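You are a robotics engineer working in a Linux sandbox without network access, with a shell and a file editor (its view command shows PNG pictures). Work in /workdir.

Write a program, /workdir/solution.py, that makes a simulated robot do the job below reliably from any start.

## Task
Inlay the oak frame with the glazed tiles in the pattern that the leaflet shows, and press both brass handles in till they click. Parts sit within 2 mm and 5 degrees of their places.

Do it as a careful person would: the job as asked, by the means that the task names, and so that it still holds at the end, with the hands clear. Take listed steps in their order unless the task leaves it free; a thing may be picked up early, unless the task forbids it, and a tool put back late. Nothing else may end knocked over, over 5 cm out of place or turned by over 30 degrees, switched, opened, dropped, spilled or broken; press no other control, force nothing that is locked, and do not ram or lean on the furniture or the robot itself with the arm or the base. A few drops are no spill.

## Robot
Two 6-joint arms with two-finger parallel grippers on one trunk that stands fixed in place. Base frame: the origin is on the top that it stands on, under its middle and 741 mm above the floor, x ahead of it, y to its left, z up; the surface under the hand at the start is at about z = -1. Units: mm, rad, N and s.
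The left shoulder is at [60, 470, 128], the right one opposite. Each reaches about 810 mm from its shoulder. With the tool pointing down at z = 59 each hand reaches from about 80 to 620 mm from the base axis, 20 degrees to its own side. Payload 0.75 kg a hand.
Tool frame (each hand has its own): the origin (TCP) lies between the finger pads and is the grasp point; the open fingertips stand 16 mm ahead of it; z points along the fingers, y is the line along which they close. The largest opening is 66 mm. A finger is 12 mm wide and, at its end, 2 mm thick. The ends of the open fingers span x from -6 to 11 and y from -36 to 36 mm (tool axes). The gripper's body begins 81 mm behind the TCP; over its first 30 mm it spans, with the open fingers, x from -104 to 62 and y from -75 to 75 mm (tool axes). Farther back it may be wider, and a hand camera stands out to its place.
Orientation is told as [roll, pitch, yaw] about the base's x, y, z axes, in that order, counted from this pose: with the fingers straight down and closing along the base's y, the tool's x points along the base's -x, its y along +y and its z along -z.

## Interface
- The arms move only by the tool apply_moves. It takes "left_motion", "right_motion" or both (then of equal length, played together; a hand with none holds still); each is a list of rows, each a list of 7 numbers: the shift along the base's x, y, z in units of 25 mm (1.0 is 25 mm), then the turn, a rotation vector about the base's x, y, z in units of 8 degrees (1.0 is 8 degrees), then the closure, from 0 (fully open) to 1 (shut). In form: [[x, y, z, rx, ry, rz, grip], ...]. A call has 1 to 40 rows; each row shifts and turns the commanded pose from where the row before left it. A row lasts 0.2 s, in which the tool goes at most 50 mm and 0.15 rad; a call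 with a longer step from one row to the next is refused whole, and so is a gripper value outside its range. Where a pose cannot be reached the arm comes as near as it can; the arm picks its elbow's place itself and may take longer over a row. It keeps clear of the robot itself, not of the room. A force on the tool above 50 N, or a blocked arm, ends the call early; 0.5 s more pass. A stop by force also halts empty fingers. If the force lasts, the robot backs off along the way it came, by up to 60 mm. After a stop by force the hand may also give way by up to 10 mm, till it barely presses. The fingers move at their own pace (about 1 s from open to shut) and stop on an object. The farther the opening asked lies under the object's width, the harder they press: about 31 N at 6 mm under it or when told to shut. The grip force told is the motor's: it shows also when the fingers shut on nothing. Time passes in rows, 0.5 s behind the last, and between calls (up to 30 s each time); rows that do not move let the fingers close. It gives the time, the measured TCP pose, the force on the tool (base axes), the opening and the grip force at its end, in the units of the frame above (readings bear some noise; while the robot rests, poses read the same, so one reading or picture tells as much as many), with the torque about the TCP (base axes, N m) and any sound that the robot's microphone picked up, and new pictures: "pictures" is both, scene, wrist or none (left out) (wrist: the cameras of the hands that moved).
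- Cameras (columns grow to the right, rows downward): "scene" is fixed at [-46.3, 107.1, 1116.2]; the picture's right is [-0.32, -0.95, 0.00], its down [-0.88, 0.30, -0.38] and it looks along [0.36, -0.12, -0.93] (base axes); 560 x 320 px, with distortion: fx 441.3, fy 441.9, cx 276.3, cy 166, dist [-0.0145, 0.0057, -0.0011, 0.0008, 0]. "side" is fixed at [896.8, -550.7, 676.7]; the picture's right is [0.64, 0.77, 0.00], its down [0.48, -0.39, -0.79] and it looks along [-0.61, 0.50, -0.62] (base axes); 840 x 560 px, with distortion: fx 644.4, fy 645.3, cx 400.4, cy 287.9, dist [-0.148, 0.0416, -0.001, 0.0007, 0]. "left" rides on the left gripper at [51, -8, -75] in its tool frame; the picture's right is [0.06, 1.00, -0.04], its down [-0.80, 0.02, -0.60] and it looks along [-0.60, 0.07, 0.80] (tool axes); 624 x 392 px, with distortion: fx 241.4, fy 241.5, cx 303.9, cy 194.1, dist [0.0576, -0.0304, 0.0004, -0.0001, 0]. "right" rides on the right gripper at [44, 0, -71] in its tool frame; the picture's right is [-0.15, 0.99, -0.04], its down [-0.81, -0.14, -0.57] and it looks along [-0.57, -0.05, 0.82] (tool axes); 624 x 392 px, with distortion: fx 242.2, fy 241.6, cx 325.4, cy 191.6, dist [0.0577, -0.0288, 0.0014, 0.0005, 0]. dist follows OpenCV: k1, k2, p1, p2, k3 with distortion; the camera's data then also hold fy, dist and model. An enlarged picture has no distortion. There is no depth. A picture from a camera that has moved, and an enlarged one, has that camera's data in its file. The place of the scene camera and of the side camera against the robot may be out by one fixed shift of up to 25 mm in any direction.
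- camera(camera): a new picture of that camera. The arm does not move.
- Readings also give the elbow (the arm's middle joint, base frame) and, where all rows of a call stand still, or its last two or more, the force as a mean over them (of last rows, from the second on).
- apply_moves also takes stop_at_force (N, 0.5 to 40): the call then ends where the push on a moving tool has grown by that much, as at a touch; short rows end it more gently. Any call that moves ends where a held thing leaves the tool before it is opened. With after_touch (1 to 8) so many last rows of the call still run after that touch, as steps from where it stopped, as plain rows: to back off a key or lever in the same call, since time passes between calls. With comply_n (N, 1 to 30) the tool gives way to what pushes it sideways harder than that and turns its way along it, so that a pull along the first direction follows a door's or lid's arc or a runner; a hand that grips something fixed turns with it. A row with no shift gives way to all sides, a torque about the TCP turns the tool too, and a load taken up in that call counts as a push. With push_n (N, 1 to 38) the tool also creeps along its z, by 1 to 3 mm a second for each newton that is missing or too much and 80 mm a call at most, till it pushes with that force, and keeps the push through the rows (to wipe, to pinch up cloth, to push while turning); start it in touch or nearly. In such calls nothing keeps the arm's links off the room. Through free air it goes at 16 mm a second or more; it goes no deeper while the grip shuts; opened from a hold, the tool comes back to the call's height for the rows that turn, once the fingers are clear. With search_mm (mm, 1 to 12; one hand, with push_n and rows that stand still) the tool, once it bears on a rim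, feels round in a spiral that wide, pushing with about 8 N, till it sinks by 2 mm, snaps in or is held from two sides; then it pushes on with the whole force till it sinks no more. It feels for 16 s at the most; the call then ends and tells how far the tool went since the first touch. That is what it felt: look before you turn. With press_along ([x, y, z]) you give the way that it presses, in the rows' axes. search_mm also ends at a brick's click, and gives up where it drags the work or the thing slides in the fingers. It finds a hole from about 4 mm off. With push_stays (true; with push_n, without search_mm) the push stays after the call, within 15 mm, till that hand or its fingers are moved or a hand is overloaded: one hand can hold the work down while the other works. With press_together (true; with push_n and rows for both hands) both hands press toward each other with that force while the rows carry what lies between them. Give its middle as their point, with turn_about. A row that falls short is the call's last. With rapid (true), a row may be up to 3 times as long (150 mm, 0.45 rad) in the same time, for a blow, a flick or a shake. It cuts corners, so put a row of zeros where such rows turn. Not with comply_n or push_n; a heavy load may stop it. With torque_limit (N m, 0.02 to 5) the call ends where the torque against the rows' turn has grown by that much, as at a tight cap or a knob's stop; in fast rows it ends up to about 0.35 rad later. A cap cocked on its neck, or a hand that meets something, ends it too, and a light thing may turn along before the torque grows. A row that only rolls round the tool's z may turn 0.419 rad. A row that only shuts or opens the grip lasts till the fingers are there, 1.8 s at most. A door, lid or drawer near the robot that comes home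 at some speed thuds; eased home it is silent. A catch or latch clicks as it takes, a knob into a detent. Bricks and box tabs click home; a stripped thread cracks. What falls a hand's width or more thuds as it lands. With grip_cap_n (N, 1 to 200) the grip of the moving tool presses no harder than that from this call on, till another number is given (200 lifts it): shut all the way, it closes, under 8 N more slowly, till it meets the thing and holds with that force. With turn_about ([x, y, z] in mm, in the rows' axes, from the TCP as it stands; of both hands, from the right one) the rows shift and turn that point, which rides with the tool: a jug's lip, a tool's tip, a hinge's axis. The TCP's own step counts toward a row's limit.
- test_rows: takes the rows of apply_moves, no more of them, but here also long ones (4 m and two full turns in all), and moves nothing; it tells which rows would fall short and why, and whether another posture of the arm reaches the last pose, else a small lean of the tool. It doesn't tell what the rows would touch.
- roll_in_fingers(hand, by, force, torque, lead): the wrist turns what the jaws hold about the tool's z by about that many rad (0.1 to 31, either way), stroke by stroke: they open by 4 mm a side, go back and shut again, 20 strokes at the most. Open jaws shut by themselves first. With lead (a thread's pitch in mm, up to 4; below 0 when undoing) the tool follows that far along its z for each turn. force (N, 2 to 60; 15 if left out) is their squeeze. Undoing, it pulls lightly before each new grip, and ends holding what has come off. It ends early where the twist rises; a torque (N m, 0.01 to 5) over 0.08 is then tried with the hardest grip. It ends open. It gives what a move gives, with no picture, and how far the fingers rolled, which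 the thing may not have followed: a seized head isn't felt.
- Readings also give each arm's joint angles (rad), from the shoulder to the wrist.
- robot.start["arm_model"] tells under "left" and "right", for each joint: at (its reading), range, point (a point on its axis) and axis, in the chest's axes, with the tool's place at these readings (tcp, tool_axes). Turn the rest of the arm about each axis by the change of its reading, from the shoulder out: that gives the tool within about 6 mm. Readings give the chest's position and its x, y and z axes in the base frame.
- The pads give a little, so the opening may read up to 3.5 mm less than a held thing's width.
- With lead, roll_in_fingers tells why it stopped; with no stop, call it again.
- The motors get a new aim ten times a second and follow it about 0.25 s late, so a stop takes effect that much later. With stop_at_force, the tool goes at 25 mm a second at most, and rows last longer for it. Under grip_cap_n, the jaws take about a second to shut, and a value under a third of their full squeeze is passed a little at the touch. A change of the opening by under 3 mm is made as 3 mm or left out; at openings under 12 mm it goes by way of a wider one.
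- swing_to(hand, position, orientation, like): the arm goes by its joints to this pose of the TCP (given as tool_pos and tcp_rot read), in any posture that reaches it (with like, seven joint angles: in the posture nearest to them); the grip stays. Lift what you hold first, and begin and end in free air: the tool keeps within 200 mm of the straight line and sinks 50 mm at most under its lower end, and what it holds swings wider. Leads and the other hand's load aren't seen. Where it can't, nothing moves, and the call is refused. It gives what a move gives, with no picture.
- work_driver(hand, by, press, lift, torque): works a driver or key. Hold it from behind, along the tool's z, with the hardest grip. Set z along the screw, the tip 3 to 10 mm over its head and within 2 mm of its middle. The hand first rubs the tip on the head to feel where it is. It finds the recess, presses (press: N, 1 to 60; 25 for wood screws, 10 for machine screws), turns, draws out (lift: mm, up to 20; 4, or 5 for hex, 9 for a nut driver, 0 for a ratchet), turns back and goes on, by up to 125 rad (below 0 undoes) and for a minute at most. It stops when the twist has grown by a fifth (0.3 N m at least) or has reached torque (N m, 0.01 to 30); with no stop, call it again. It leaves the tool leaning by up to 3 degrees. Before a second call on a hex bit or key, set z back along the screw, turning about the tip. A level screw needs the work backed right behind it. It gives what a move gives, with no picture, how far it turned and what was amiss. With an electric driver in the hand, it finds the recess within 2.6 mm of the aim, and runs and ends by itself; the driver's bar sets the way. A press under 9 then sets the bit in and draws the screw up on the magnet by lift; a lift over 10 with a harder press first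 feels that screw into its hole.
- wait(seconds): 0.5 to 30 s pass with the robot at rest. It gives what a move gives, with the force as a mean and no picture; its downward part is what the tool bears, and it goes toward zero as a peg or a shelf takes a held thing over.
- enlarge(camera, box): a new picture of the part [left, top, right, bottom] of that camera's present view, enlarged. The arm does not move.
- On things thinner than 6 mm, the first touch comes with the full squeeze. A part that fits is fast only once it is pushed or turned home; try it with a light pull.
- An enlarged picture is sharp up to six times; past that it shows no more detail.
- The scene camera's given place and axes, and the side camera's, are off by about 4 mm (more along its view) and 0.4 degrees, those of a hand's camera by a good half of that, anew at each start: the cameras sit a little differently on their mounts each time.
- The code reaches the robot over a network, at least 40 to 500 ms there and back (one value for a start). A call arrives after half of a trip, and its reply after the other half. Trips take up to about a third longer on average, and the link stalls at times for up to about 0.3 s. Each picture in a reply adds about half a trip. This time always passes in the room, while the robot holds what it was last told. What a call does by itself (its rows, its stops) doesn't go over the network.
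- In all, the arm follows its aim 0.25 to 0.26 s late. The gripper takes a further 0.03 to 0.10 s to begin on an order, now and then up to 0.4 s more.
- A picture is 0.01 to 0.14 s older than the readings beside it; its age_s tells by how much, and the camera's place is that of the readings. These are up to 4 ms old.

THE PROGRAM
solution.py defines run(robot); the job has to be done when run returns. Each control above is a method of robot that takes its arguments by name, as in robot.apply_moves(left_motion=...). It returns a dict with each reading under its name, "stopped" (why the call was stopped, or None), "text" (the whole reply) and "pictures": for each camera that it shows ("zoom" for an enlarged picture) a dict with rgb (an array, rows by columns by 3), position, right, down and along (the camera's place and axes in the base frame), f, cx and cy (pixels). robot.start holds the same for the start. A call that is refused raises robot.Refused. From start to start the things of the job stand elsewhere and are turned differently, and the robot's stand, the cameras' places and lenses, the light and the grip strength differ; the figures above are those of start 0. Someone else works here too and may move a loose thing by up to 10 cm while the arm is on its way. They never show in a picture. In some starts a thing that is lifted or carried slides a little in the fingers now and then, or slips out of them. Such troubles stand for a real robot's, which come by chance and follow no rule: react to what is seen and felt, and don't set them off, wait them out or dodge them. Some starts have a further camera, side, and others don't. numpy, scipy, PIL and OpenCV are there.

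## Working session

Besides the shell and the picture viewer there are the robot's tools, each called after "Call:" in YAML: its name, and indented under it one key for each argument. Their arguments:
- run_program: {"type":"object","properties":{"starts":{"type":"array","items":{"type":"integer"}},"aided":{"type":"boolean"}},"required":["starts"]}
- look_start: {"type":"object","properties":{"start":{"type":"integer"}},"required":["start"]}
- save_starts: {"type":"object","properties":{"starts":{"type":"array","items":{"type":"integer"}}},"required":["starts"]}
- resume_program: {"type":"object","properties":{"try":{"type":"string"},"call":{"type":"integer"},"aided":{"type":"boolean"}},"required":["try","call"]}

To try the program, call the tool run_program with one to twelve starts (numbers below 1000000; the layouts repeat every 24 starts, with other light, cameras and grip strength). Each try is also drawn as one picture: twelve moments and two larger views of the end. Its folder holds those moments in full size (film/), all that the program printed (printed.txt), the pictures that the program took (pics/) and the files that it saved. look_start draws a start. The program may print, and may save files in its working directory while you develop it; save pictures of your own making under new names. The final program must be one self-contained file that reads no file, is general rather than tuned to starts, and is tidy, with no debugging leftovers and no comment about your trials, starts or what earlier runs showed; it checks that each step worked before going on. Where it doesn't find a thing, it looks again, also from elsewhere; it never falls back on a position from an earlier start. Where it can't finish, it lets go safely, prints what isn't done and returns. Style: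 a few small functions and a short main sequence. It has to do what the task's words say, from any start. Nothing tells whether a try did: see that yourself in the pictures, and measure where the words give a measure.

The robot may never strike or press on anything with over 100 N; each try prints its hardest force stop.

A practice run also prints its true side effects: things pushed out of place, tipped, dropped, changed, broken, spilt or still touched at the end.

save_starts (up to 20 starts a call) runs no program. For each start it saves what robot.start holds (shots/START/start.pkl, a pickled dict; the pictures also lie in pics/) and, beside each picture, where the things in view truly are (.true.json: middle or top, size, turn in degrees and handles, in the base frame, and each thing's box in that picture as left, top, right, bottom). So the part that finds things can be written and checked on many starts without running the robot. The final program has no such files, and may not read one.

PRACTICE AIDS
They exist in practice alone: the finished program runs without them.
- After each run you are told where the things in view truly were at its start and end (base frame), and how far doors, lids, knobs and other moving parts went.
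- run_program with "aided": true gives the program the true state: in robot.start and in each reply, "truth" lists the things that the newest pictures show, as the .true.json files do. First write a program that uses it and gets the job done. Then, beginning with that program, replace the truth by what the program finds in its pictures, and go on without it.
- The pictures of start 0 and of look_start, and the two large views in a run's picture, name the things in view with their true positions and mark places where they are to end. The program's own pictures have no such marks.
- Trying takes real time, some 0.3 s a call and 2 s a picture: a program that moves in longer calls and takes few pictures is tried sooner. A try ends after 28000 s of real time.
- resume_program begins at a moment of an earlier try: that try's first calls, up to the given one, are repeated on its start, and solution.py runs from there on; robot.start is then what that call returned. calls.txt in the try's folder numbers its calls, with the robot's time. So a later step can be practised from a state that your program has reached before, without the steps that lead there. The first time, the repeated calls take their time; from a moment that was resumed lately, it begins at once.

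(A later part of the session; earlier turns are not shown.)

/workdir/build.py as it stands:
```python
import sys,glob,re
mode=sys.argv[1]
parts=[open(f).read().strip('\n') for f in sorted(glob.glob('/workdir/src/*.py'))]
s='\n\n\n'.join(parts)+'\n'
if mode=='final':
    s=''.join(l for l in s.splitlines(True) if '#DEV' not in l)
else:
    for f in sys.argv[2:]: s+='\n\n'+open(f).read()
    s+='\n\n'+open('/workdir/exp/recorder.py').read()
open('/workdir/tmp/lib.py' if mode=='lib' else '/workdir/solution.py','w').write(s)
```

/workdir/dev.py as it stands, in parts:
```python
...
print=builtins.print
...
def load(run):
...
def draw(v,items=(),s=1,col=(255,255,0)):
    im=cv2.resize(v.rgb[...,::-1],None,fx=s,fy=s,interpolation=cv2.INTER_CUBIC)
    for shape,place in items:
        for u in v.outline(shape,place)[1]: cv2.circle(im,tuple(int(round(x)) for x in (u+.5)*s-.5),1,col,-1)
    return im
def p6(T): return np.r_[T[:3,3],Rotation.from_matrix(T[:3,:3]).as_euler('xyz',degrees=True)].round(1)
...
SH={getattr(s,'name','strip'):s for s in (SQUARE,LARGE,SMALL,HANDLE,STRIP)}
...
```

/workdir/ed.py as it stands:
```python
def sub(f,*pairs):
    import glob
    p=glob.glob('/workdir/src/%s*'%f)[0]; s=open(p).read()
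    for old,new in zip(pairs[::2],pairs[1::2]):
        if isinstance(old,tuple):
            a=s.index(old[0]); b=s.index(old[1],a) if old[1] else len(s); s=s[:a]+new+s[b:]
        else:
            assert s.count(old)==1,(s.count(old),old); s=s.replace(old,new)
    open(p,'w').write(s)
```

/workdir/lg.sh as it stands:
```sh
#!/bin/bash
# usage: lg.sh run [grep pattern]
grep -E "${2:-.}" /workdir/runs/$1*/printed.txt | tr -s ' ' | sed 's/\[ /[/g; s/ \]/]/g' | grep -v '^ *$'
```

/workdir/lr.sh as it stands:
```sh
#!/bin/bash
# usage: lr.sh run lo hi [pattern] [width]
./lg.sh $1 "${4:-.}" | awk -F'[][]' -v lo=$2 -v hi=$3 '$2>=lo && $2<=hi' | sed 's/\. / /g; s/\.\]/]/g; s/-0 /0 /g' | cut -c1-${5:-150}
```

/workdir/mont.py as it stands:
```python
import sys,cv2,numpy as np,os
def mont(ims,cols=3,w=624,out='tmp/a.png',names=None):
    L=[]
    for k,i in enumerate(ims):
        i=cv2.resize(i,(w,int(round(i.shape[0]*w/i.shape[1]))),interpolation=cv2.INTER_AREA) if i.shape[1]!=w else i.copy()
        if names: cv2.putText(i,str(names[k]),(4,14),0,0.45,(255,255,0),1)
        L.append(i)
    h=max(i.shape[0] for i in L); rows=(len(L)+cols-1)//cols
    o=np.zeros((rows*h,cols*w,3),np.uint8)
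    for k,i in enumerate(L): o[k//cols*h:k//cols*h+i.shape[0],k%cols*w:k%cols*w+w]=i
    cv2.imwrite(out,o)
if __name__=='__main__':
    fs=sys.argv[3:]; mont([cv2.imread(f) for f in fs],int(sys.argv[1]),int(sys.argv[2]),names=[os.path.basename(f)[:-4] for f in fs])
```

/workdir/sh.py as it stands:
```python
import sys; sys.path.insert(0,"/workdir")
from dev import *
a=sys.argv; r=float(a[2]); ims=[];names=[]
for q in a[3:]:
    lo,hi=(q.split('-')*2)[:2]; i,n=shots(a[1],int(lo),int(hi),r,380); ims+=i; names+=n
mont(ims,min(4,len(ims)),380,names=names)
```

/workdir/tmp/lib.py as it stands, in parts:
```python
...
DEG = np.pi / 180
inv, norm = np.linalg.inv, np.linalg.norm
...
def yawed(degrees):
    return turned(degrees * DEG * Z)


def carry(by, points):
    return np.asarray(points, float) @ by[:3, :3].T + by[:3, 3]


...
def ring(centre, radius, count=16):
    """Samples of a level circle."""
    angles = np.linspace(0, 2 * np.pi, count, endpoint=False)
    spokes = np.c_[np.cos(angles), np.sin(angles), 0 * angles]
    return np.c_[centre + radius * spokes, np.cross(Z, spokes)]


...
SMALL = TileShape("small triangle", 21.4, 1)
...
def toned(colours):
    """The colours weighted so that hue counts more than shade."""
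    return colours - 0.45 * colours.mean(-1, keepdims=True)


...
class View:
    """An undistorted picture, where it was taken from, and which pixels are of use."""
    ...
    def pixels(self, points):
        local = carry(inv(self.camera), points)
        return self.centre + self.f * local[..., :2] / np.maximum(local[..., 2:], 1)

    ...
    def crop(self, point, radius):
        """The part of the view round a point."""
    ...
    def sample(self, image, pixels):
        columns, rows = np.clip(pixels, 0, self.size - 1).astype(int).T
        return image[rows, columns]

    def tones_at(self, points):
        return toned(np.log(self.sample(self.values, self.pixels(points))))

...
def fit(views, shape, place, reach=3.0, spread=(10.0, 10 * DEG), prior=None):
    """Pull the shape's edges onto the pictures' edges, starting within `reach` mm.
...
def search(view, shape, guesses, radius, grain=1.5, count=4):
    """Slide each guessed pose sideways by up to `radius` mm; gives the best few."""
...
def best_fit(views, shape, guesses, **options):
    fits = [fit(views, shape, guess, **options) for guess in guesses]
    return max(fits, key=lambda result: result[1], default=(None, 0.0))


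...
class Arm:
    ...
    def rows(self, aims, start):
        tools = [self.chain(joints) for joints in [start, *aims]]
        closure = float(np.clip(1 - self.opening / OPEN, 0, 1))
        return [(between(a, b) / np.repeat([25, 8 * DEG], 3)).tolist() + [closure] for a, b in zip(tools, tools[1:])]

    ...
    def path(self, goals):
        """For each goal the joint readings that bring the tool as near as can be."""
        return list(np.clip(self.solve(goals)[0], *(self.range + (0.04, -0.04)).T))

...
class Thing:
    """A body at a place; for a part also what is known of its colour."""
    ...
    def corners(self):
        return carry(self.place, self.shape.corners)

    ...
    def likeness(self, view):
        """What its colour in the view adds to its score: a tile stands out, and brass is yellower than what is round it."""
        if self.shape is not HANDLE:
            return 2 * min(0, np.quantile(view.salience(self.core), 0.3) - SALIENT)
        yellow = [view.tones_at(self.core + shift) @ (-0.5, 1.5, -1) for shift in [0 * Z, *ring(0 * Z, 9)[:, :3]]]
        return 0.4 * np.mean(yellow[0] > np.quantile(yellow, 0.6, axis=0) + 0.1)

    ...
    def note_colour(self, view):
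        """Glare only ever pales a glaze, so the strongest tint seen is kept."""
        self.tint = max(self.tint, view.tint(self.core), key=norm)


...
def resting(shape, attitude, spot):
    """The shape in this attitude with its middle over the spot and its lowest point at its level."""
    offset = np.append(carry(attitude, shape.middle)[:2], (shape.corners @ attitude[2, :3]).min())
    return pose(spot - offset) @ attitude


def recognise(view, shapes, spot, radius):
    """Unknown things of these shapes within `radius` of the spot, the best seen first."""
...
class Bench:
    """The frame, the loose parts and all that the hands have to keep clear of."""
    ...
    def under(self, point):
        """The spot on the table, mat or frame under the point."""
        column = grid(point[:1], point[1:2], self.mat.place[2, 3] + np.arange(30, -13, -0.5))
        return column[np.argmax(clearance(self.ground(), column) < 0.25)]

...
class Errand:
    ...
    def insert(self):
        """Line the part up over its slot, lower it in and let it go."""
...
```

View /workdir/tmp/a.png

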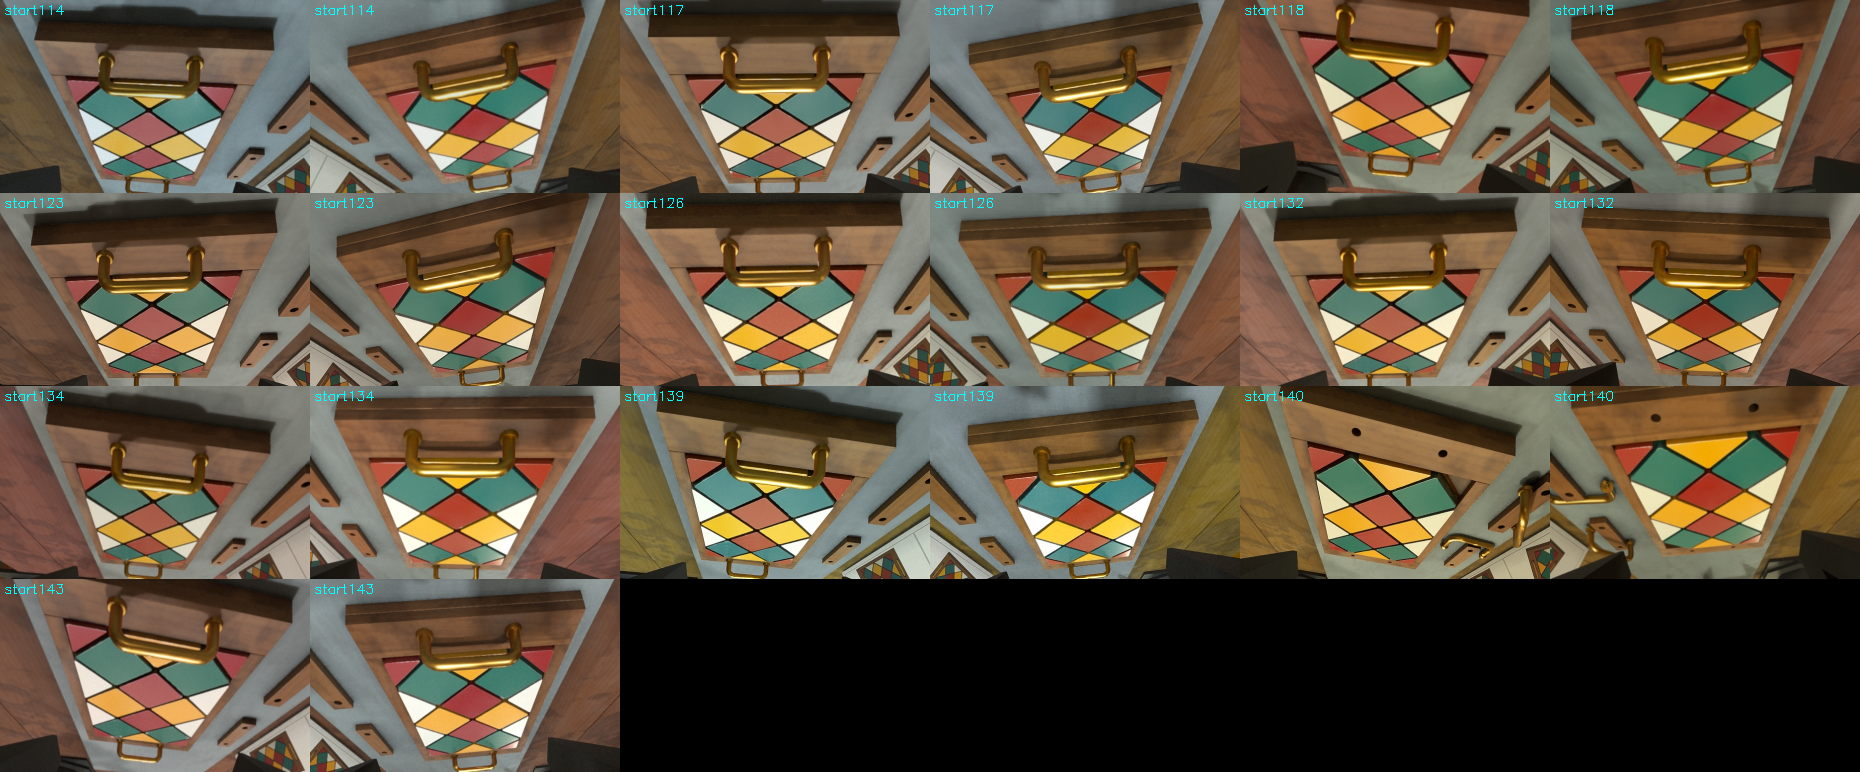

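```bash
cd /workdir; ./lr.sh 023_start140 975 1420 'NEXT|inspect|plan|foot|TROUBLE' 170; cat > exp/t_insp.py <<'E'
import sys; sys.path.insert(0,"/workdir")
from dev import *
run,lo,hi=sys.argv[1],int(sys.argv[2]),int(sys.argv[3]); r=float((sys.argv+[45])[4])
st,rec,K,view=load(run); ims=[];names=[]
for k in K:
    if k['tag']=='inspect' and lo<=k['call']<=hi:
        v=view(k); sh=SH[k['shape']]; t=Thing(sh,k['place']); t.note_colour(v)
        c=v.crop(t.middle,r); ims.append(draw(c,[(sh,t.place)],240/c.size[0])[:240]); names.append('%d %.2f %.2f'%(k['call'],k['found'],t.likeness(v)))
mont(ims[:21],7,240,names=names)
E
python3 exp/t_insp.py 023_start140 985 2000
```

```text
[990] NEXT red small triangle [428.5 514.1 1.3 -90 -45 -173] [0.86 0.38]
[995] foot -735.0 [-91 730 10]
[995] inspect l 0.94 [428.8 499.3 0.8 -90 45 7.2] [-1.3 16.5 -2.3 -126.8 -15 -126.1] [0.67 0.44]
[995] plan 2 left cost 14.4 pick [433.5 506.5 19.4 0 0 7.2] [0 3 0] put [262.8 253.9 27.5 47 0 -45]
[998] TROUBLE a small triangle is not where it was seen ['approach', 'inspect']
[1055] NEXT red small triangle [403.6 -689.3 0.8 43.3 -2.4 0.8] [0.23 0.42]
[1058] TROUBLE a small triangle is not where it was seen ['look_over', 'look_from', 'inspect']
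[1133] NEXT red small triangle [427.8 512.8 2.7 -82.6 -44.9 -178.1] [0.85 0.38]
[1138] foot -1043.0 [-169 1028 -35]
[1138] inspect l 0.93 [429 499.7 0.9 -90 45 9.3] [-2.9 13.4 1.4 125.8 22.7 124.8] [0.64 0.39]
[1138] plan 2 left cost 15.7 pick [433.4 507 19.5 0 0 9.3] [0 3 0] put [263.4 255 27.5 47 0 -45]
[1141] foot -1896.0 [-128 -867 -78]
[1141] inspect l 0.67 [435.8 507.3 -11.1 -92.5 59 179] [0.3 -14.8 -0.3 -154.2 -5.4 92.7] [0.27 0.47]
[1154] foot 1241.0 [-125 372 -9]
[1154] inspect l 0.91 [424.4 505.7 0.9 -90 45 -0.1] [-0.2 -1.9 1.9 3.2 0.8 -0] [0.54 0.49]
[1154] plan 2 left cost 14.5 pick [429.9 512.2 19.5 0 0 -0.1] [0 0 0] put [263.4 255 27.5 47 0 -45]
[1157] TROUBLE a small triangle is not where it was seen ['approach', 'inspect']
[1232] NEXT red small triangle [419.6 507.9 7.8 -4.9 31.2 19.8] [0.89 0.51]
[1237] TROUBLE a small triangle is not where it was seen ['look_over', 'look_from', 'inspect']
[1312] NEXT red small triangle [403.2 -697.5 -6.2 43.2 0 -1.7] [0.22 0.42]
[1315] TROUBLE a small triangle is not where it was seen ['look_over', 'look_from', 'inspect']
[1390] NEXT red small triangle [401.2 -700.1 -6.4 42.6 -2.1 0] [0.22 0.43]
[1393] TROUBLE a small triangle is not where it was seen ['look_over', 'look_from', 'inspect']
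```

View /workdir/tmp/a.png

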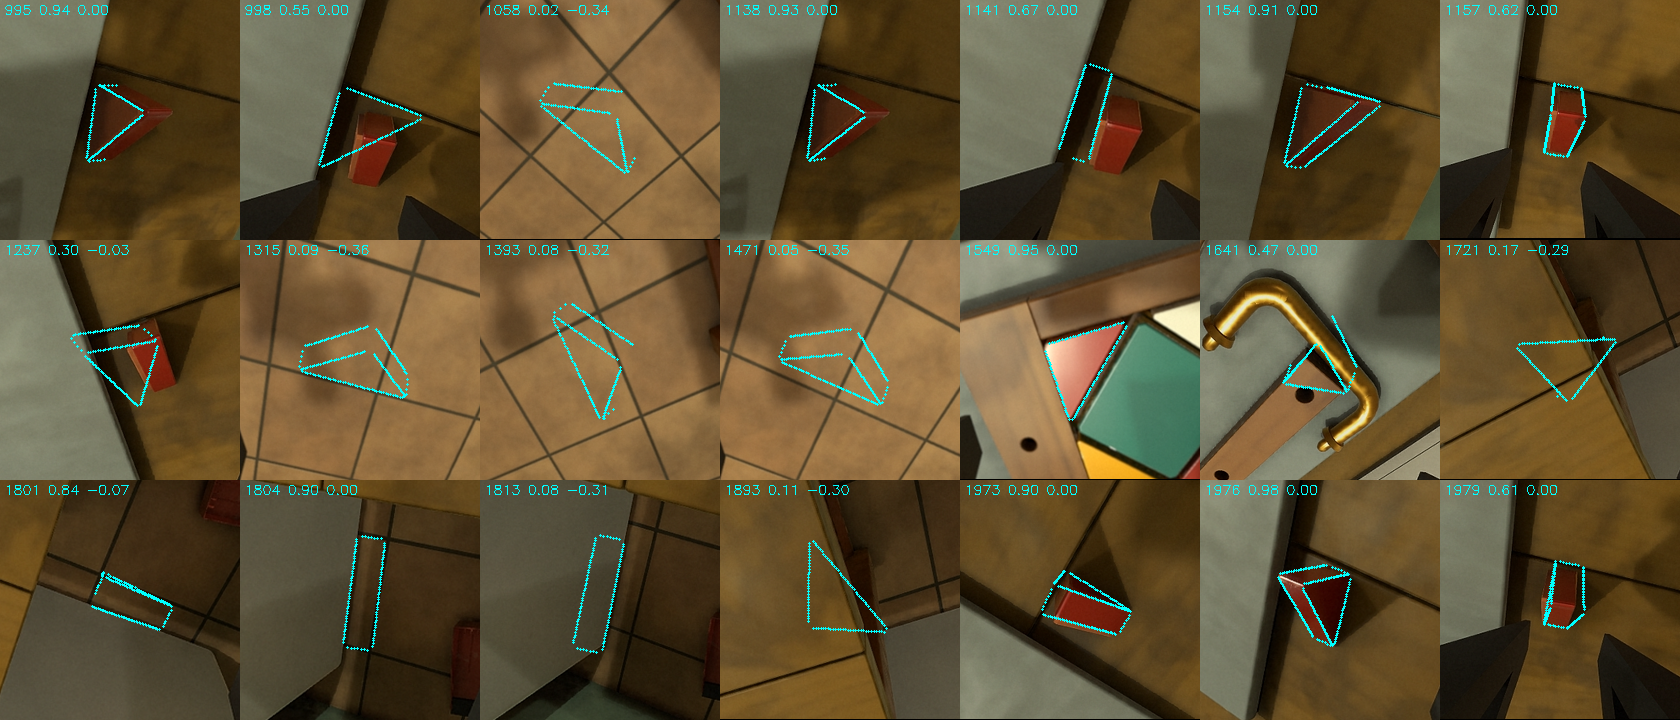

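```bash
cd /workdir && cat > exp/t_dbg.py <<'E'
import sys; sys.path.insert(0,"/workdir")
from dev import *
run='023_start140'
st,rec,K,view=load(run); ims=[];names=[]; S=[k for k in K if k['tag']=='scan']; b=Bench(K[0]['frame'],view(S[0]))
for k in K:
    if k['tag']=='inspect' and k['call'] in (998,1141,1237,1979):
        v=view(k); sh=SMALL; spot=b.under(carry(k['prior'],sh.middle)); print(k['call'],spot.round(1))
        G=[resting(sh,yawed(y)@a,spot) for a in sh.attitudes[2] for y in range(0,360,9)]
        for g in search(v,sh,G,28,count=3):
            p,f=fit([v],sh,g,4,(10,10,4,DEG/4,DEG/4,10*DEG)); c=v.crop(np.array([425,510,7.]),42)
            ims+= [draw(c,[(sh,g)],260/c.size[0])[:260],draw(c,[(sh,p)],260/c.size[0])[:260]]; names+=[str(k['call']),'%.2f'%f]
mont(ims,6,260,names=names)
E
python3 exp/t_dbg.py
```

```text
998 [430.2 506.1  -7.7]
1141 [430.1 506.5  -7.7]
1237 [423.7 506.6  -7.7]
1979 [423.4 521.3  -7.7]
```

View /workdir/tmp/a.png

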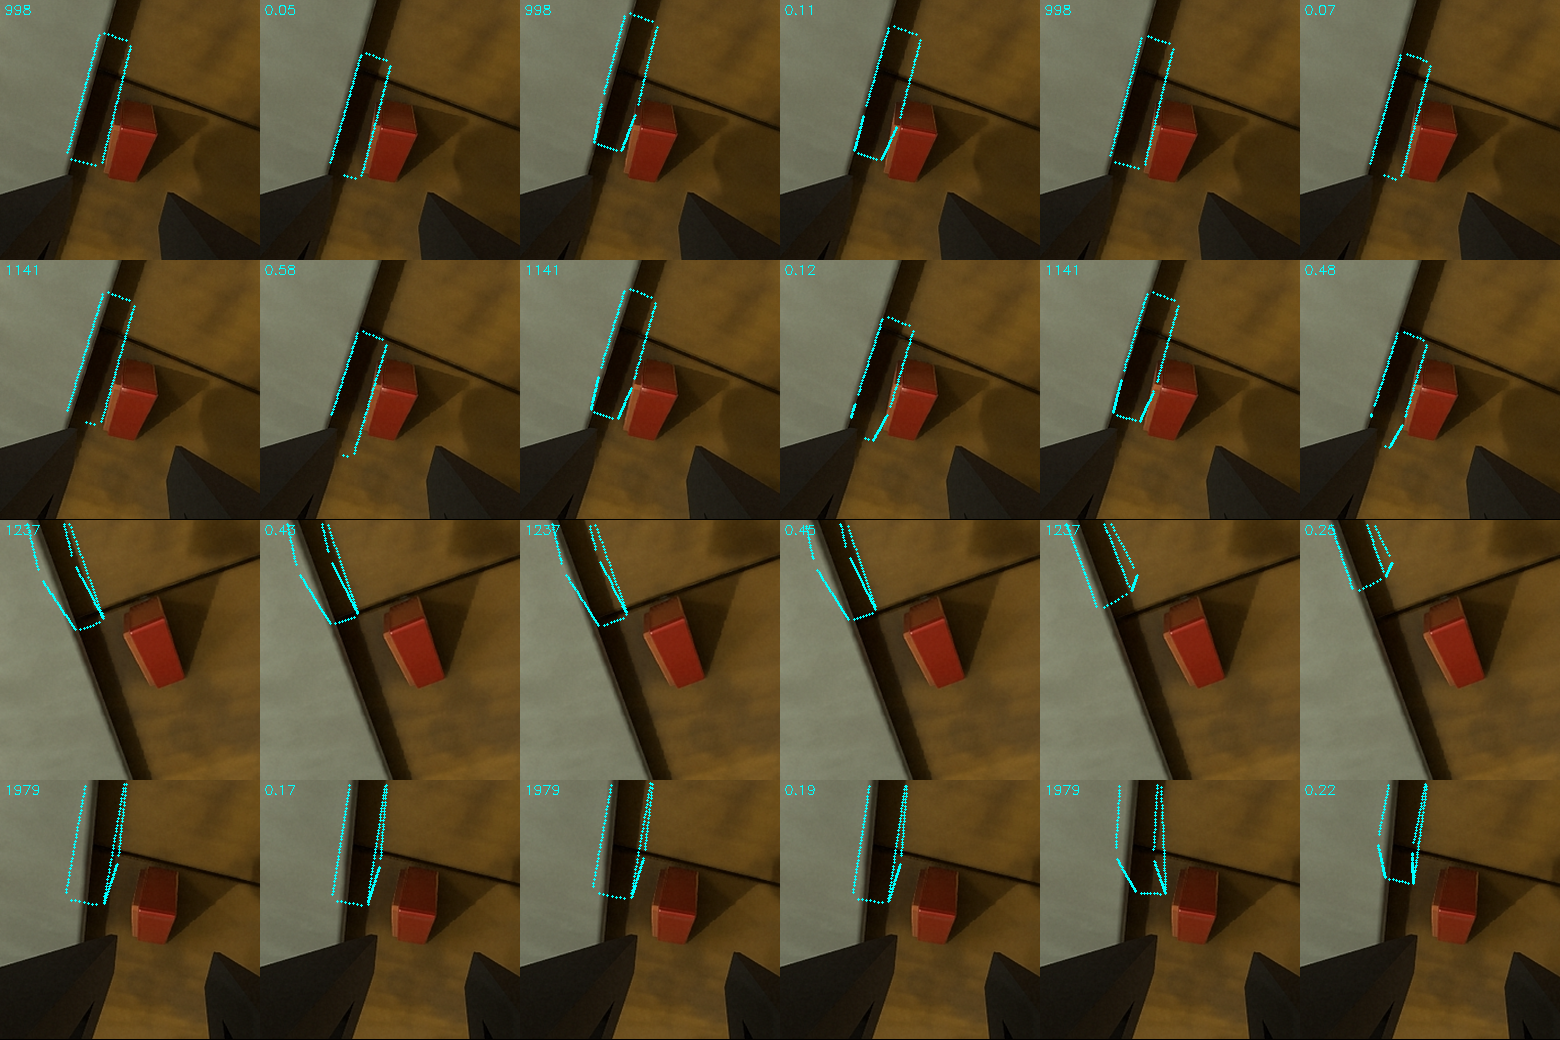

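```bash
cd /workdir && cat > exp/mk_hard.py <<'E'
import sys; sys.path.insert(0,"/workdir")
from dev import *
out=[]
for d in sorted(glob.glob('runs/02[0-9]_*/rec.pkl')):
    run=d.split('/')[1]
    st,rec,K,view=load(run); S=[k for k in K if k['tag']=='scan']
    if not S: continue
    b=Bench(K[0]['frame'],view(S[0])); n=0
    for i,k in enumerate(K):
        if 'filled' in k:
            for s,f in zip(b.slots,k['filled']): s.filled=f
        if k['tag']!='inspect' or 'prior' not in k or k['shape']=='handle': continue
        sh=SH[k['shape']]; t=Thing(sh,k['place']); n+=1
        if k['place'][2,2]>.97 and k.get('found',1)>.8 and k['prior'][2,2]>.97 and n%25: continue
        v=view(k); ok,j=cv2.imencode('.jpg',v.rgb,[1,97])
        out.append(dict(run=run,call=k['call'],shape=k['shape'],place=k['place'],prior=k['prior'],found=k.get('found',1),spot=b.under(carry(k['prior'],sh.middle)),jpg=j,f=v.f,cx=v.centre[0]+.5,cy=v.centre[1]+.5,camera=v.camera,clear=k['clear'],mat=b.mat.place))
pickle.dump(out,open('tmp/hard.pkl','wb')); print(len(out))
E
OMP_NUM_THREADS=1 python3 exp/mk_hard.py; ./lr.sh 023_start132 1020 1640 'NEXT|inspect|plan|gripped|TROUBLE' 150;  python3 exp/t_insp.py 023_start132 1030 1640
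```

```text
268
[1032] NEXT red small triangle [315.6 513.3 3.4 -89.8 42.3 -178.3] [0.71 0.46]
[1037] inspect l 0.81 [311.7 489.6 13.1 -90 -45 -1] [2.2 18.6 -5.1 -127 0.4 125.9] [0.63 0.44]
[1037] plan 2 left cost 13.7 pick [312.9 496 31.7 0 0 -1] [0 0 0] put [248.9 252.3 27.7 47 0 -45]
[1040] inspect l 0.76 [316.5 500.5 1 -90 -45 -7.4] [-2.5 -0.8 8.9 -3.7 -7.1 0] [0.9 0.5]
[1040] plan 2 left cost 14.8 pick [318.4 506.8 19.6 0 0 -7.4] [0 3 0] put [248.9 252.3 27.7 47 0 -45]
[1052] gripped [-0.27 0.58 -0.05] 5.0 13.0 [-0.1 1.7 0.4]
[1054] Trying again: the small triangle was not gripped well
[1054] TROUBLE the small triangle was not gripped well ['pick']
[1129] NEXT red small triangle [354.1 147.9 13.8 0 0 -44.6] [0.27 0.38]
[1134] inspect l 0.96 [354.8 149.3 20.3 -0.5 0.5 -44.7] [0 0 0 0 0 0] [0.2 0.27]
[1155] TROUBLE the small triangle was lost from sight ['seat', 'track']
[1230] NEXT red small triangle [249 -421 8 -2.4 37.1 -77.2] [0.83 0.47]
[1233] inspect r 0.97 [250 -424.3 1.1 -90 45 169.8] [-4.2 -15 7.7 -133.1 21.7 117.2] [0.9 0.5]
[1236] inspect r 0.8 [249 -425.1 1.1 -90 45 168.6] [-0.3 -0.4 0.8 1.3 -1.1 0] [0.82 0.41]
[1236] plan 2 right cost 16.5 pick [250.9 -432.2 19 0 8 -11.4] [0 0 0] put [251.1 -188.5 27.3 -47.3 5.4 174.1]
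[1239] inspect r 0.97 [249.6 -424.9 1.1 -90 45 168.8] [-3.8 -14.6 5.9 -132.5 26.2 119] [0.92 0.5]
[1247] gripped [0.06 0.2 -0.31] 11.9 13.0 [1 0.5 0.7]
[1261] NEXT red small triangle [254.3 -179.7 10.3 -33.4 28.8 36.2] [0 0]
[1264] inspect r 0.98 [253.1 -177.1 4.6 0 0 36] [-0.9 -0.1 3.2 0.8 1.2 -0] [0.97 0.53]
[1264] plan 0 right cost 9.3 pick [250.3 -179.2 27.3 0 -24 36] [0 0 0] put [227.2 144.3 36.4 0 -24 45.2]
[1267] inspect r 0.98 [253.1 -177.3 4.6 0 0 36.1] [-0.6 -0.2 0.8 1.1 1.4 -0] [0.86 0.39]
[1272] gripped [-0.38 -0.38 -0.03] 20.5 21.4 [-1 -2.6 1.4]
[1318] NEXT red small triangle [321 497.8 7.7 6.1 -31.6 -127.4] [0.7 0.5]
[1323] inspect l 0.98 [317.1 501.7 1 -90 -45 -0.6] [0.2 -0.2 -1 0.3 -1.1 -0] [0.95 0.51]
[1326] inspect l 0.72 [310.7 509.2 12.4 -90 -45 -2.9] [0.9 14.6 -0.6 128.1 -12 -120.8] [0.84 0.46]
[1326] plan 2 left cost 13.9 pick [312.1 515.7 31 0 0 -2.9] [0 0 0] put [248.9 252.3 27.7 47 0 -45]
[1329] TROUBLE a small triangle is not where it was seen ['approach', 'inspect']
[1404] NEXT red small triangle [316.3 512.1 4.7 -89.9 43.4 -179.3] [0.74 0.47]
[1409] inspect l 0.71 [310.6 509.4 13.8 -90 -45 -2.7] [0.1 -0.2 0.7 -5.1 -3.6 0] [0.86 0.45]
[1409] plan 2 left cost 13.9 pick [311.9 515.9 32.4 0 0 -2.7] [0 0 0] put [248.9 252.3 27.7 47 0 -45]
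[1412] TROUBLE a small triangle is not where it was seen ['approach', 'inspect']
[1487] NEXT red small triangle [321 497.8 7.6 6.2 -31.6 -127.4] [0.7 0.48]
[1492] inspect l 0.75 [314.2 506 22.5 -90 -45 -2] [0.6 14.7 -0.2 127.5 -6.3 -125.3] [0.95 0.52]
[1495] inspect l 0.73 [310.3 510.3 15.1 -90 -45 -3] [0.1 -0.2 0.6 -4.8 -2.6 -0] [0.86 0.47]
[1495] plan 2 left cost 14.8 pick [313.9 516.6 33.1 0 8 -3.1] [0 0 0] put [243.5 257.6 27.3 47.3 5.4 -84.1]
[1498] TROUBLE a small triangle is not where it was seen ['approach', 'inspect']
[1573] NEXT red small triangle [316.1 513 3.2 -89.5 42.4 -178] [0.72 0.41]
[1578] inspect l 0.74 [316.3 502.7 1 -90 -45 -1.7] [0.6 14.5 -0.5 127.7 -4.8 -125.8] [0.84 0.45]
[1578] plan 2 left cost 16.0 pick [315.3 509.3 19.9 0 -8 -1.7] [0 0 0] put [247.1 253.7 27.9 47.3 -5.4 -50.9]
[1581] inspect l 0.97 [317.6 501.7 1 -90 -45 -0.1] [-1.4 0 3.5 2.2 -7.6 -0] [0.89 0.5]
[1581] plan 2 left cost 15.8 pick [316.4 508.2 19.9 0 -8 -0.1] [0 0 0] put [247.1 253.7 27.9 47.3 -5.4 -50.9]
[1584] TROUBLE row 1 steps farther than a row can; nothing moved ['pick', 'settle', 'send', 'call', 'call', '_answer']
```

View /workdir/tmp/a.png

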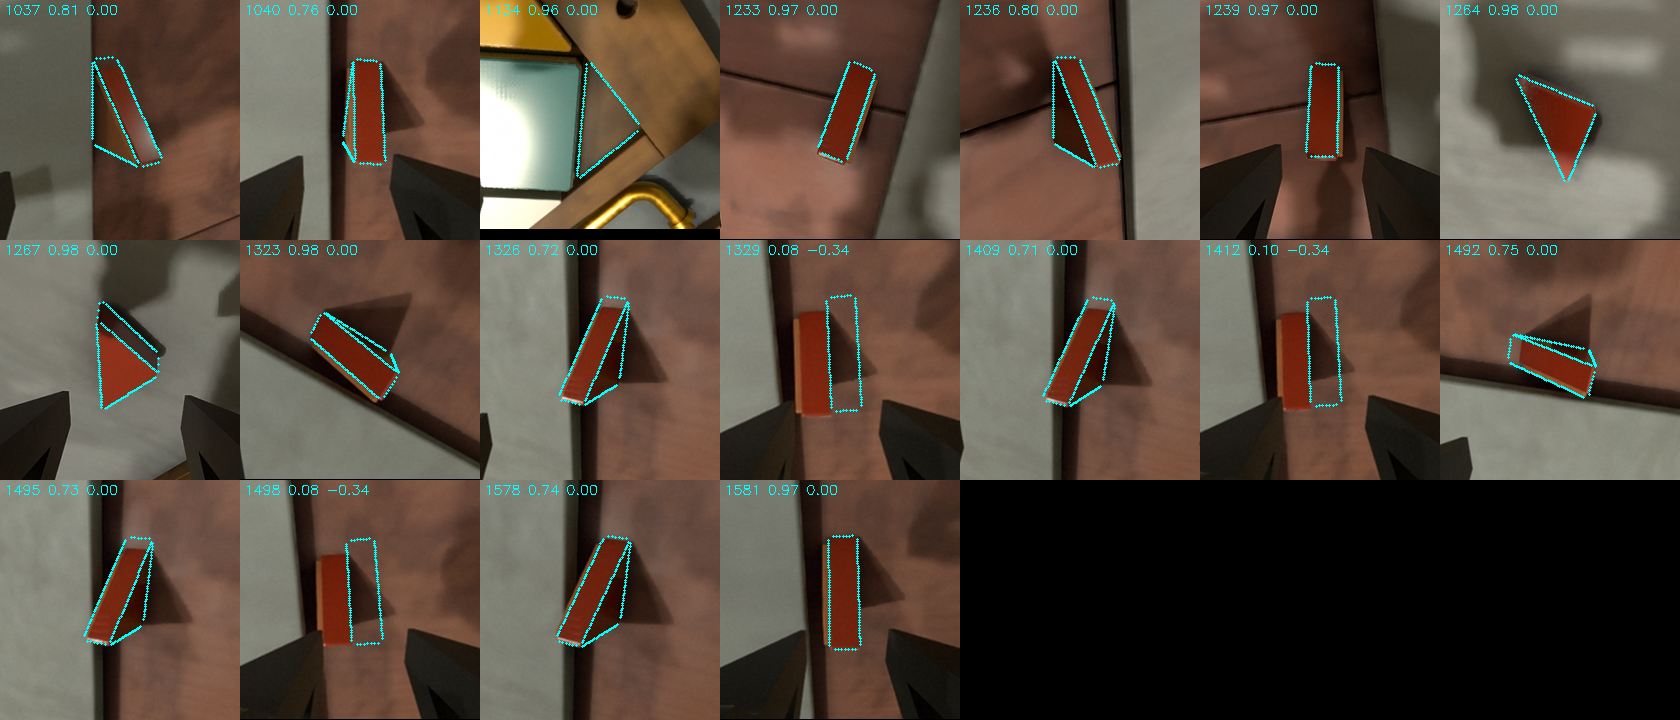

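```bash
cd /workdir && ./lr.sh 023_start132 1040 1054 '.' 150; ./lr.sh 023_start132 1581 1590 '.' 150; ./lr.sh 023_start132 1134 1156 '.' 150; python3 - <<'E'
import sys; sys.path.insert(0,"/workdir")
from dev import *
st,rec,K,view=load('023_start132')
for i in list(range(1039,1054))+list(range(1579,1586)):
    n,kw,r=rec[i][:3]
    if n=='apply_moves': print(i+1,len(kw.get('left_motion',[])),r['left_tool_pos'] if isinstance(r,dict) else r, r['left_joint angles'] if isinstance(r,dict) else np.round(kw['left_motion'],2), r['left_width'] if isinstance(r,dict) else '')
E
python3 sh.py 023_start132 45 1041-1052 1582-1584
```

```text
[1040] foot 2708.0 [382 4039 -88]
[1040] inspect l 0.76 [316.5 500.5 1 -90 -45 -7.4] [-2.5 -0.8 8.9 -3.7 -7.1 0] [0.9 0.5]
[1040] plan 2 left cost 14.8 pick [318.4 506.8 19.6 0 0 -7.4] [0 3 0] put [248.9 252.3 27.7 47 0 -45]
[1042] track 0.36 0.86 [-3.7 1.3 16.2 2.5 -17 11]
[1042] again [3.8 0.3 -16.1 -4.6 -16.6 -10.8]
[1052] gripped [-0.27 0.58 -0.05] 5.0 13.0 [-0.1 1.7 0.4]
[1054] Trying again: the small triangle was not gripped well
[1054] TROUBLE the small triangle was not gripped well ['pick']
[1581] foot 2509.0 [48 4312 63]
[1581] inspect l 0.97 [317.6 501.7 1 -90 -45 -0.1] [-1.4 0 3.5 2.2 -7.6 -0] [0.89 0.5]
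[1581] plan 2 left cost 15.8 pick [316.4 508.2 19.9 0 -8 -0.1] [0 0 0] put [247.1 253.7 27.9 47.3 -5.4 -50.9]
[1583] track 0.5 0.84 [-6.1 -1 14.5 8 -20.7 8]
[1583] again [3.6 -0.8 -15.1 -9.2 -20.7 -6.9]
[1584] Trying again: row 1 steps farther than a row can; nothing moved
[1584] TROUBLE row 1 steps farther than a row can; nothing moved ['pick', 'settle', 'send', 'call', 'call', '_answer']
[1134] inspect l 0.96 [354.8 149.3 20.3 -0.5 0.5 -44.7] [0 0 0 0 0 0] [0.2 0.27]
[1140] track 0.41 0.55 [-0.7 2 3.7 7 -0.2 0.2]
[1140] SEAT red small triangle at [104 -66] 6.49 7.6 [-6.2 1.9 7.2 0.1 1 0.1] F0.97 [-1.1 0.4 -0.2]|F0.99 [-2.2 -0.4 0.1]
[1147] slide [3.82 -1.18 0] [358.8 144.4 48.6 0 0 -29.8] [0.8 -0.1 1.9]
[1148] slid [3 -0.7 -1.3 0.1 0.3 -0.1] [-4.3 4.8 -0.2]
[1155] track 0.24 0.19 [-0.9 -2 -0.1 0.9 1.1 -2.5]
[1155] Trying again: the small triangle was lost from sight
[1155] TROUBLE the small triangle was lost from sight ['seat', 'track']
1041 5 [323.0, 506.7, 37.7] [-0.161, -0.096, 0.0, 2.375, 0.04, 0.827, -0.269] 23.4
1043 3 [307.0, 505.4, 50.8] [-0.134, -0.354, 0.0, 2.615, -0.021, 0.545, -0.007] 23.4
1044 1 [306.6, 506.4, 50.7] [-0.133, -0.354, 0.0, 2.616, -0.031, 0.541, 0.003] 23.4
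1045 1 [308.0, 506.2, 50.9] [-0.134, -0.354, 0.0, 2.616, -0.026, 0.534, -0.005] 23.4
1046 5 [310.4, 508.3, 37.4] [-0.143, -0.295, 0.0, 2.625, -0.023, 0.478, -0.016] 23.4
1047 1 [310.9, 508.0, 37.1] [-0.145, -0.291, 0.0, 2.621, -0.017, 0.478, -0.021] 23.4
1048 1 [313.1, 508.6, 38.6] [-0.145, -0.291, 0.0, 2.618, -0.021, 0.473, -0.019] 23.4
1049 1 [310.3, 508.8, 36.9] [-0.143, -0.291, 0.0, 2.623, -0.028, 0.478, -0.002] 23.4
1050 1 [311.3, 507.6, 38.0] [-0.143, -0.291, 0.0, 2.618, -0.017, 0.485, -0.021] 23.4
1051 1 [312.1, 508.7, 38.1] [-0.143, -0.291, 0.0, 2.62, -0.028, 0.478, -0.01] 23.4
1052 2 [312.2, 508.0, 38.2] [-0.141, -0.291, 0.0, 2.62, -0.028, 0.476, -0.007] 5.0
1053 2 [312.2, 508.0, 38.2] [-0.141, -0.291, 0.0, 2.62, -0.028, 0.476, -0.007] 23.1
1054 4 [304.1, 505.3, 63.4] [-0.14, -0.401, 0.0, 2.597, -0.01, 0.611, -0.026] 23.1
1580 8 [313.8, 505.2, 65.7] [-0.183, -0.276, 0.0, 2.452, 0.08, 0.798, -0.22] 22.8
1582 4 [318.7, 505.2, 38.7] [-0.166, -0.192, 0.0, 2.485, 0.065, 0.674, -0.168] 22.8
1584 3 row 1 steps farther than a row can; nothing moved [[-0.34  0.16  0.11  0.67 -0.7   0.51  0.65]
 [-0.2  -0.11  0.18  0.31 -0.92  0.31  0.65]
 [-0.19 -0.44  0.18 -0.08 -0.98  0.08  0.65]] 
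1586 14 [196.9, 683.1, 198.6] [-1.026, -0.367, 0.0, 2.044, 0.033, 1.431, -0.002] 22.8
```

View /workdir/tmp/a.png

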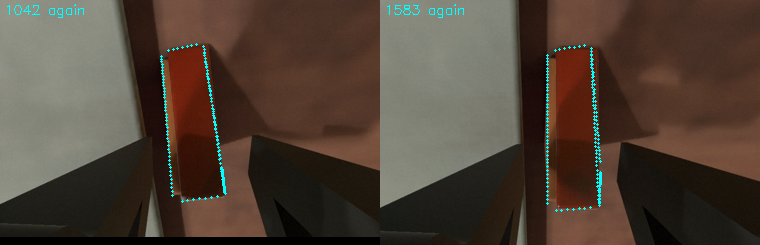

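```bash
cd /workdir && python3 - <<'E'
from ed import sub
sub('20','''        tones = self.tones_at(points)
        gaps = (tones - self.tones_at(points + shift) for shift in ring(0 * Z, 44, 12)[:, :3])
        return np.sort([norm(np.diff(gap), axis=1) + 1.3 * gap.mean(1).clip(0) for gap in gaps], axis=0)[2]
''','''        here, result = self.sample(self.values, self.pixels(points)), []
        for shift in ring(0 * Z, 44, 12)[:, :3]:
            there = self.sample(self.values, self.pixels(points + shift)) - BLACK
            shade = np.minimum(1, (here.mean(1) - BLACK) / (there.mean(1) + 1)) ** V[0]
            gap = toned(np.log(here / (BLACK + there * shade[:, None])))
            result.append(norm(np.diff(gap), axis=1) + 1.3 * gap.mean(1).clip(0))
        return np.sort(result, axis=0)[2]
''','''self.values = cv2.GaussianBlur((np.uint16(self.rgb) + 20) * 200, (0, 0), 0.8)''','''self.values = cv2.GaussianBlur(200 * np.uint16(self.rgb) + BLACK, (0, 0), 0.8)''',
'''SALIENT = 0.2 ''','''V = [1, 0.5, 0.2] #DEV
BLACK = 4000    # the value given to black, so that dark noise doesn't count for much
SALIENT = 0.2 ''',
'''            scores = windows[ways[thin], rows[thin], columns[thin]].mean(0) + favour
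''','''            weights = ((normals[thin] @ normals[thin].T) ** 8).sum(1) ** -V[1]     # short edges count, too
            scores = np.tensordot(np.float32(weights / weights.sum()), windows[ways[thin], rows[thin], columns[thin]], 1) + favour
''','favour.clip(0, SALIENT)','favour.clip(0, V[2])')
E
cat > exp/t_hard.py <<'E'
import sys; sys.path.insert(0,"/workdir")
from dev import *
import dev
from multiprocessing import Pool
cv2.setNumThreads(1)
H=[h for h in pickle.load(open('tmp/hard.pkl','rb')) if min(h['place'][2,2],h['prior'][2,2])<.75 or h['found']<.8 or h['call']%4==0]
def mk(h):
    v=View(dict(h,rgb=cv2.imdecode(h['jpg'],1)),h['camera']); v.clear=cv2.imdecode(h['clear'],0); return v
VS=eval(sys.argv[1])
def go(h):
    v=mk(h); sh=SH[h['shape']]; R=[]
    for V in VS:
        dev.V[:]=V; T=recognise(v,[sh],h['spot'],28); R.append((T[0].score,T[0].place) if T else (0,h['prior']))
    return R
if __name__=='__main__':
    t=time.time()
    with Pool(2) as p: R=p.map(go,H,1)
    S=np.array([[r[0] for r in q] for q in R]); real=np.maximum(S.max(1),[h['found'] for h in H])>.7; print(len(H),real.sum(),time.time()-t)
    for V,s in zip(VS,S[real].T): print(V,s.mean().round(3),(s<.7).sum(),(s<.55).sum())
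    ims=[];names=[]
    for h,q,s,r in zip(H,R,S,real):
        if r and (s[-1]<.7 or s[-1]<s.max()-.08):
            v=mk(h); sh=SH[h['shape']]; c=v.crop(carry(q[-1][1],sh.middle),45); ims.append(draw(c,[(sh,q[-1][1])],200/c.size[0])[:200]); names.append('%s:%d %d/%d'%(h['run'][-3:],h['call'],100*s[-1],100*s.max()))
    mont(ims[:32],8,200,names=names)
E
OMP_NUM_THREADS=1 python3 -u exp/t_hard.py '[(0,0,.2),(1,0,.2),(0,.5,.2),(1,.5,.2),(1,.5,.35)]'
```

```text
183 138 379.7339129447937
(0, 0, 0.2) 0.728 38 19
(1, 0, 0.2) 0.724 40 19
(0, 0.5, 0.2) 0.778 28 12
(1, 0.5, 0.2) 0.772 30 13
(1, 0.5, 0.35) 0.804 25 8
```

View /workdir/tmp/a.png

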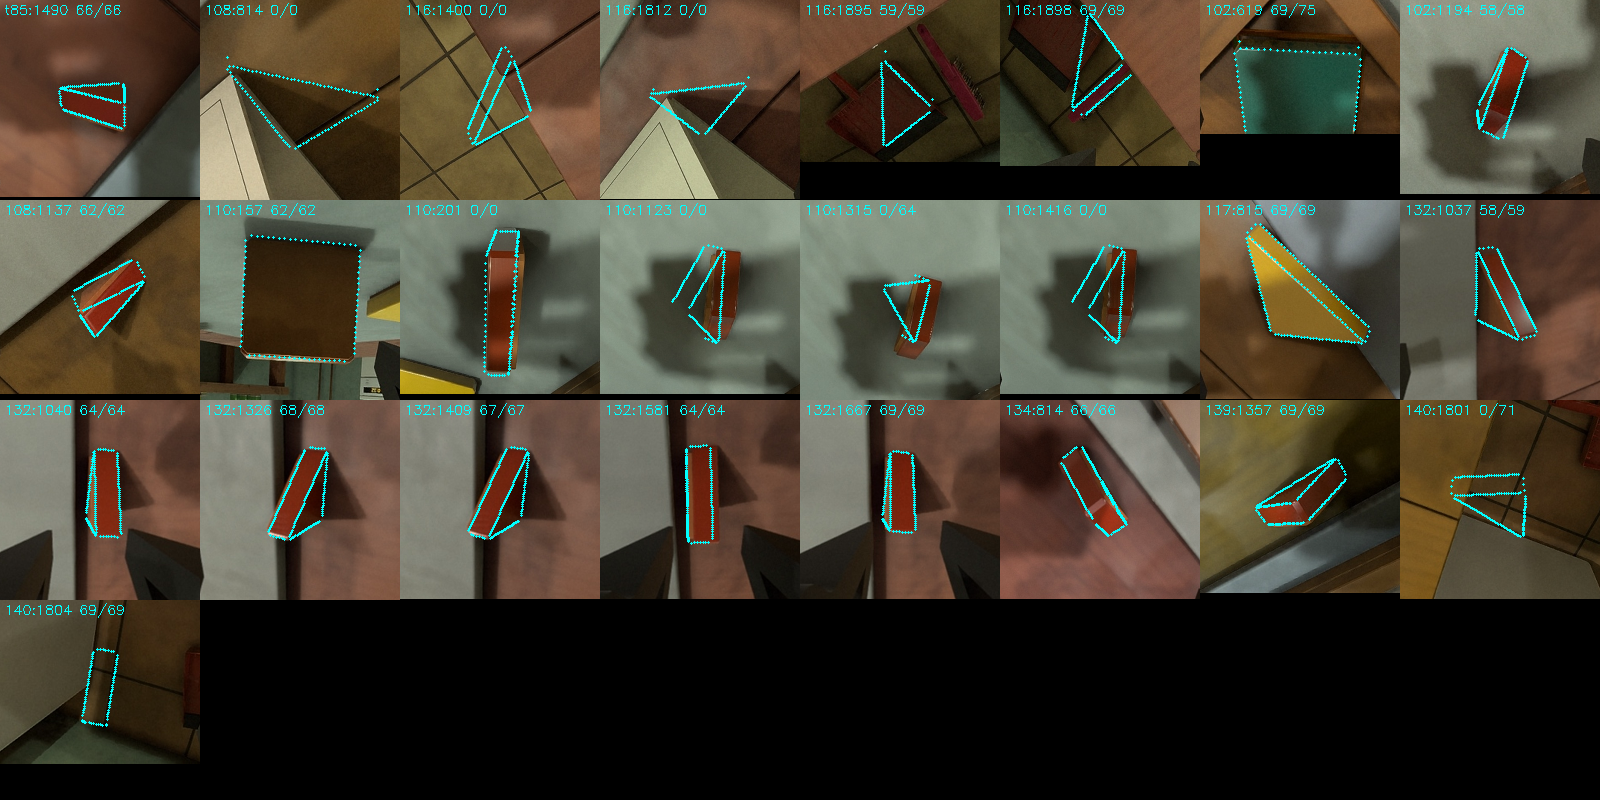

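```bash
cd /workdir && cat > exp/t_dbg.py <<'E'
import sys; sys.path.insert(0,"/workdir")
from dev import *
import dev
dev.V[:3]=0,.5,.4
H={h['run'][-3:]+':%d'%h['call']:h for h in pickle.load(open('tmp/hard.pkl','rb'))}; ims=[];names=[]
for n in sys.argv[1:]:
    h=H[n]; v=View(dict(h,rgb=cv2.imdecode(h['jpg'],1)),h['camera']); v.clear=cv2.imdecode(h['clear'],0); sh=SH[h['shape']]
    G=[resting(sh,yawed(y)@a,h['spot']) for a in sh.attitudes[2] for y in range(0,360,9)]
    p,f=best_fit([v],sh,search(v,sh,G,28),reach=4,spread=(10,10,4,DEG/4,DEG/4,10*DEG)); c=v.crop(carry(p,sh.middle),28); t=Thing(sh,p); t.note_colour(v)
    c.rgb=np.uint8(np.minimum(255,c.rgb*1.7))
    ims+= [draw(c,[(sh,p)],420/c.size[0])[:420]]; names+=['%s %.2f %.2f %s'%(n,f,t.likeness(v),t.colour)]; print(n,p6(p),(t.corners[:,2].min()-h['spot'][2]).round(1),t.tint)
mont(ims,4,420,names=names)
E
python3 exp/t_dbg.py 110:1123 110:1315 110:201 132:1037 132:1326 132:1581 134:814 102:1194
```

```text
110:1123 [ 262.1 -208.6   12.2  -89.5   45.    46.1] -1.8 [0.74 0.61]
110:1315 [ 279.  -194.6   20.2  -90.2  -45.    36.3] 6.2 [0.71 0.58]
110:201 [ 287.2 -177.4   33.6  -21.9  -90.   156.7] 3.0 [0.74 0.63]
132:1037 [314.5 509.    6.6 -90.2  44.9 179.1] 5.6 [0.57 0.43]
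132:1326 [316.2 501.9  -0.4 -90.2 -44.9  -1.8] -1.4 [0.83 0.48]
132:1581 [319.1 514.   -3.2 -90.2  45.  178.6] -4.2 [0.89 0.47]
134:814 [180.8 -27.5  11.7  89.9  -0.   81.3] 6.1 [0.89 0.45]
102:1194 [ 281.5 -203.4   23.   -89.8   45.  -151. ] 4.0 [0.89 0.49]
```

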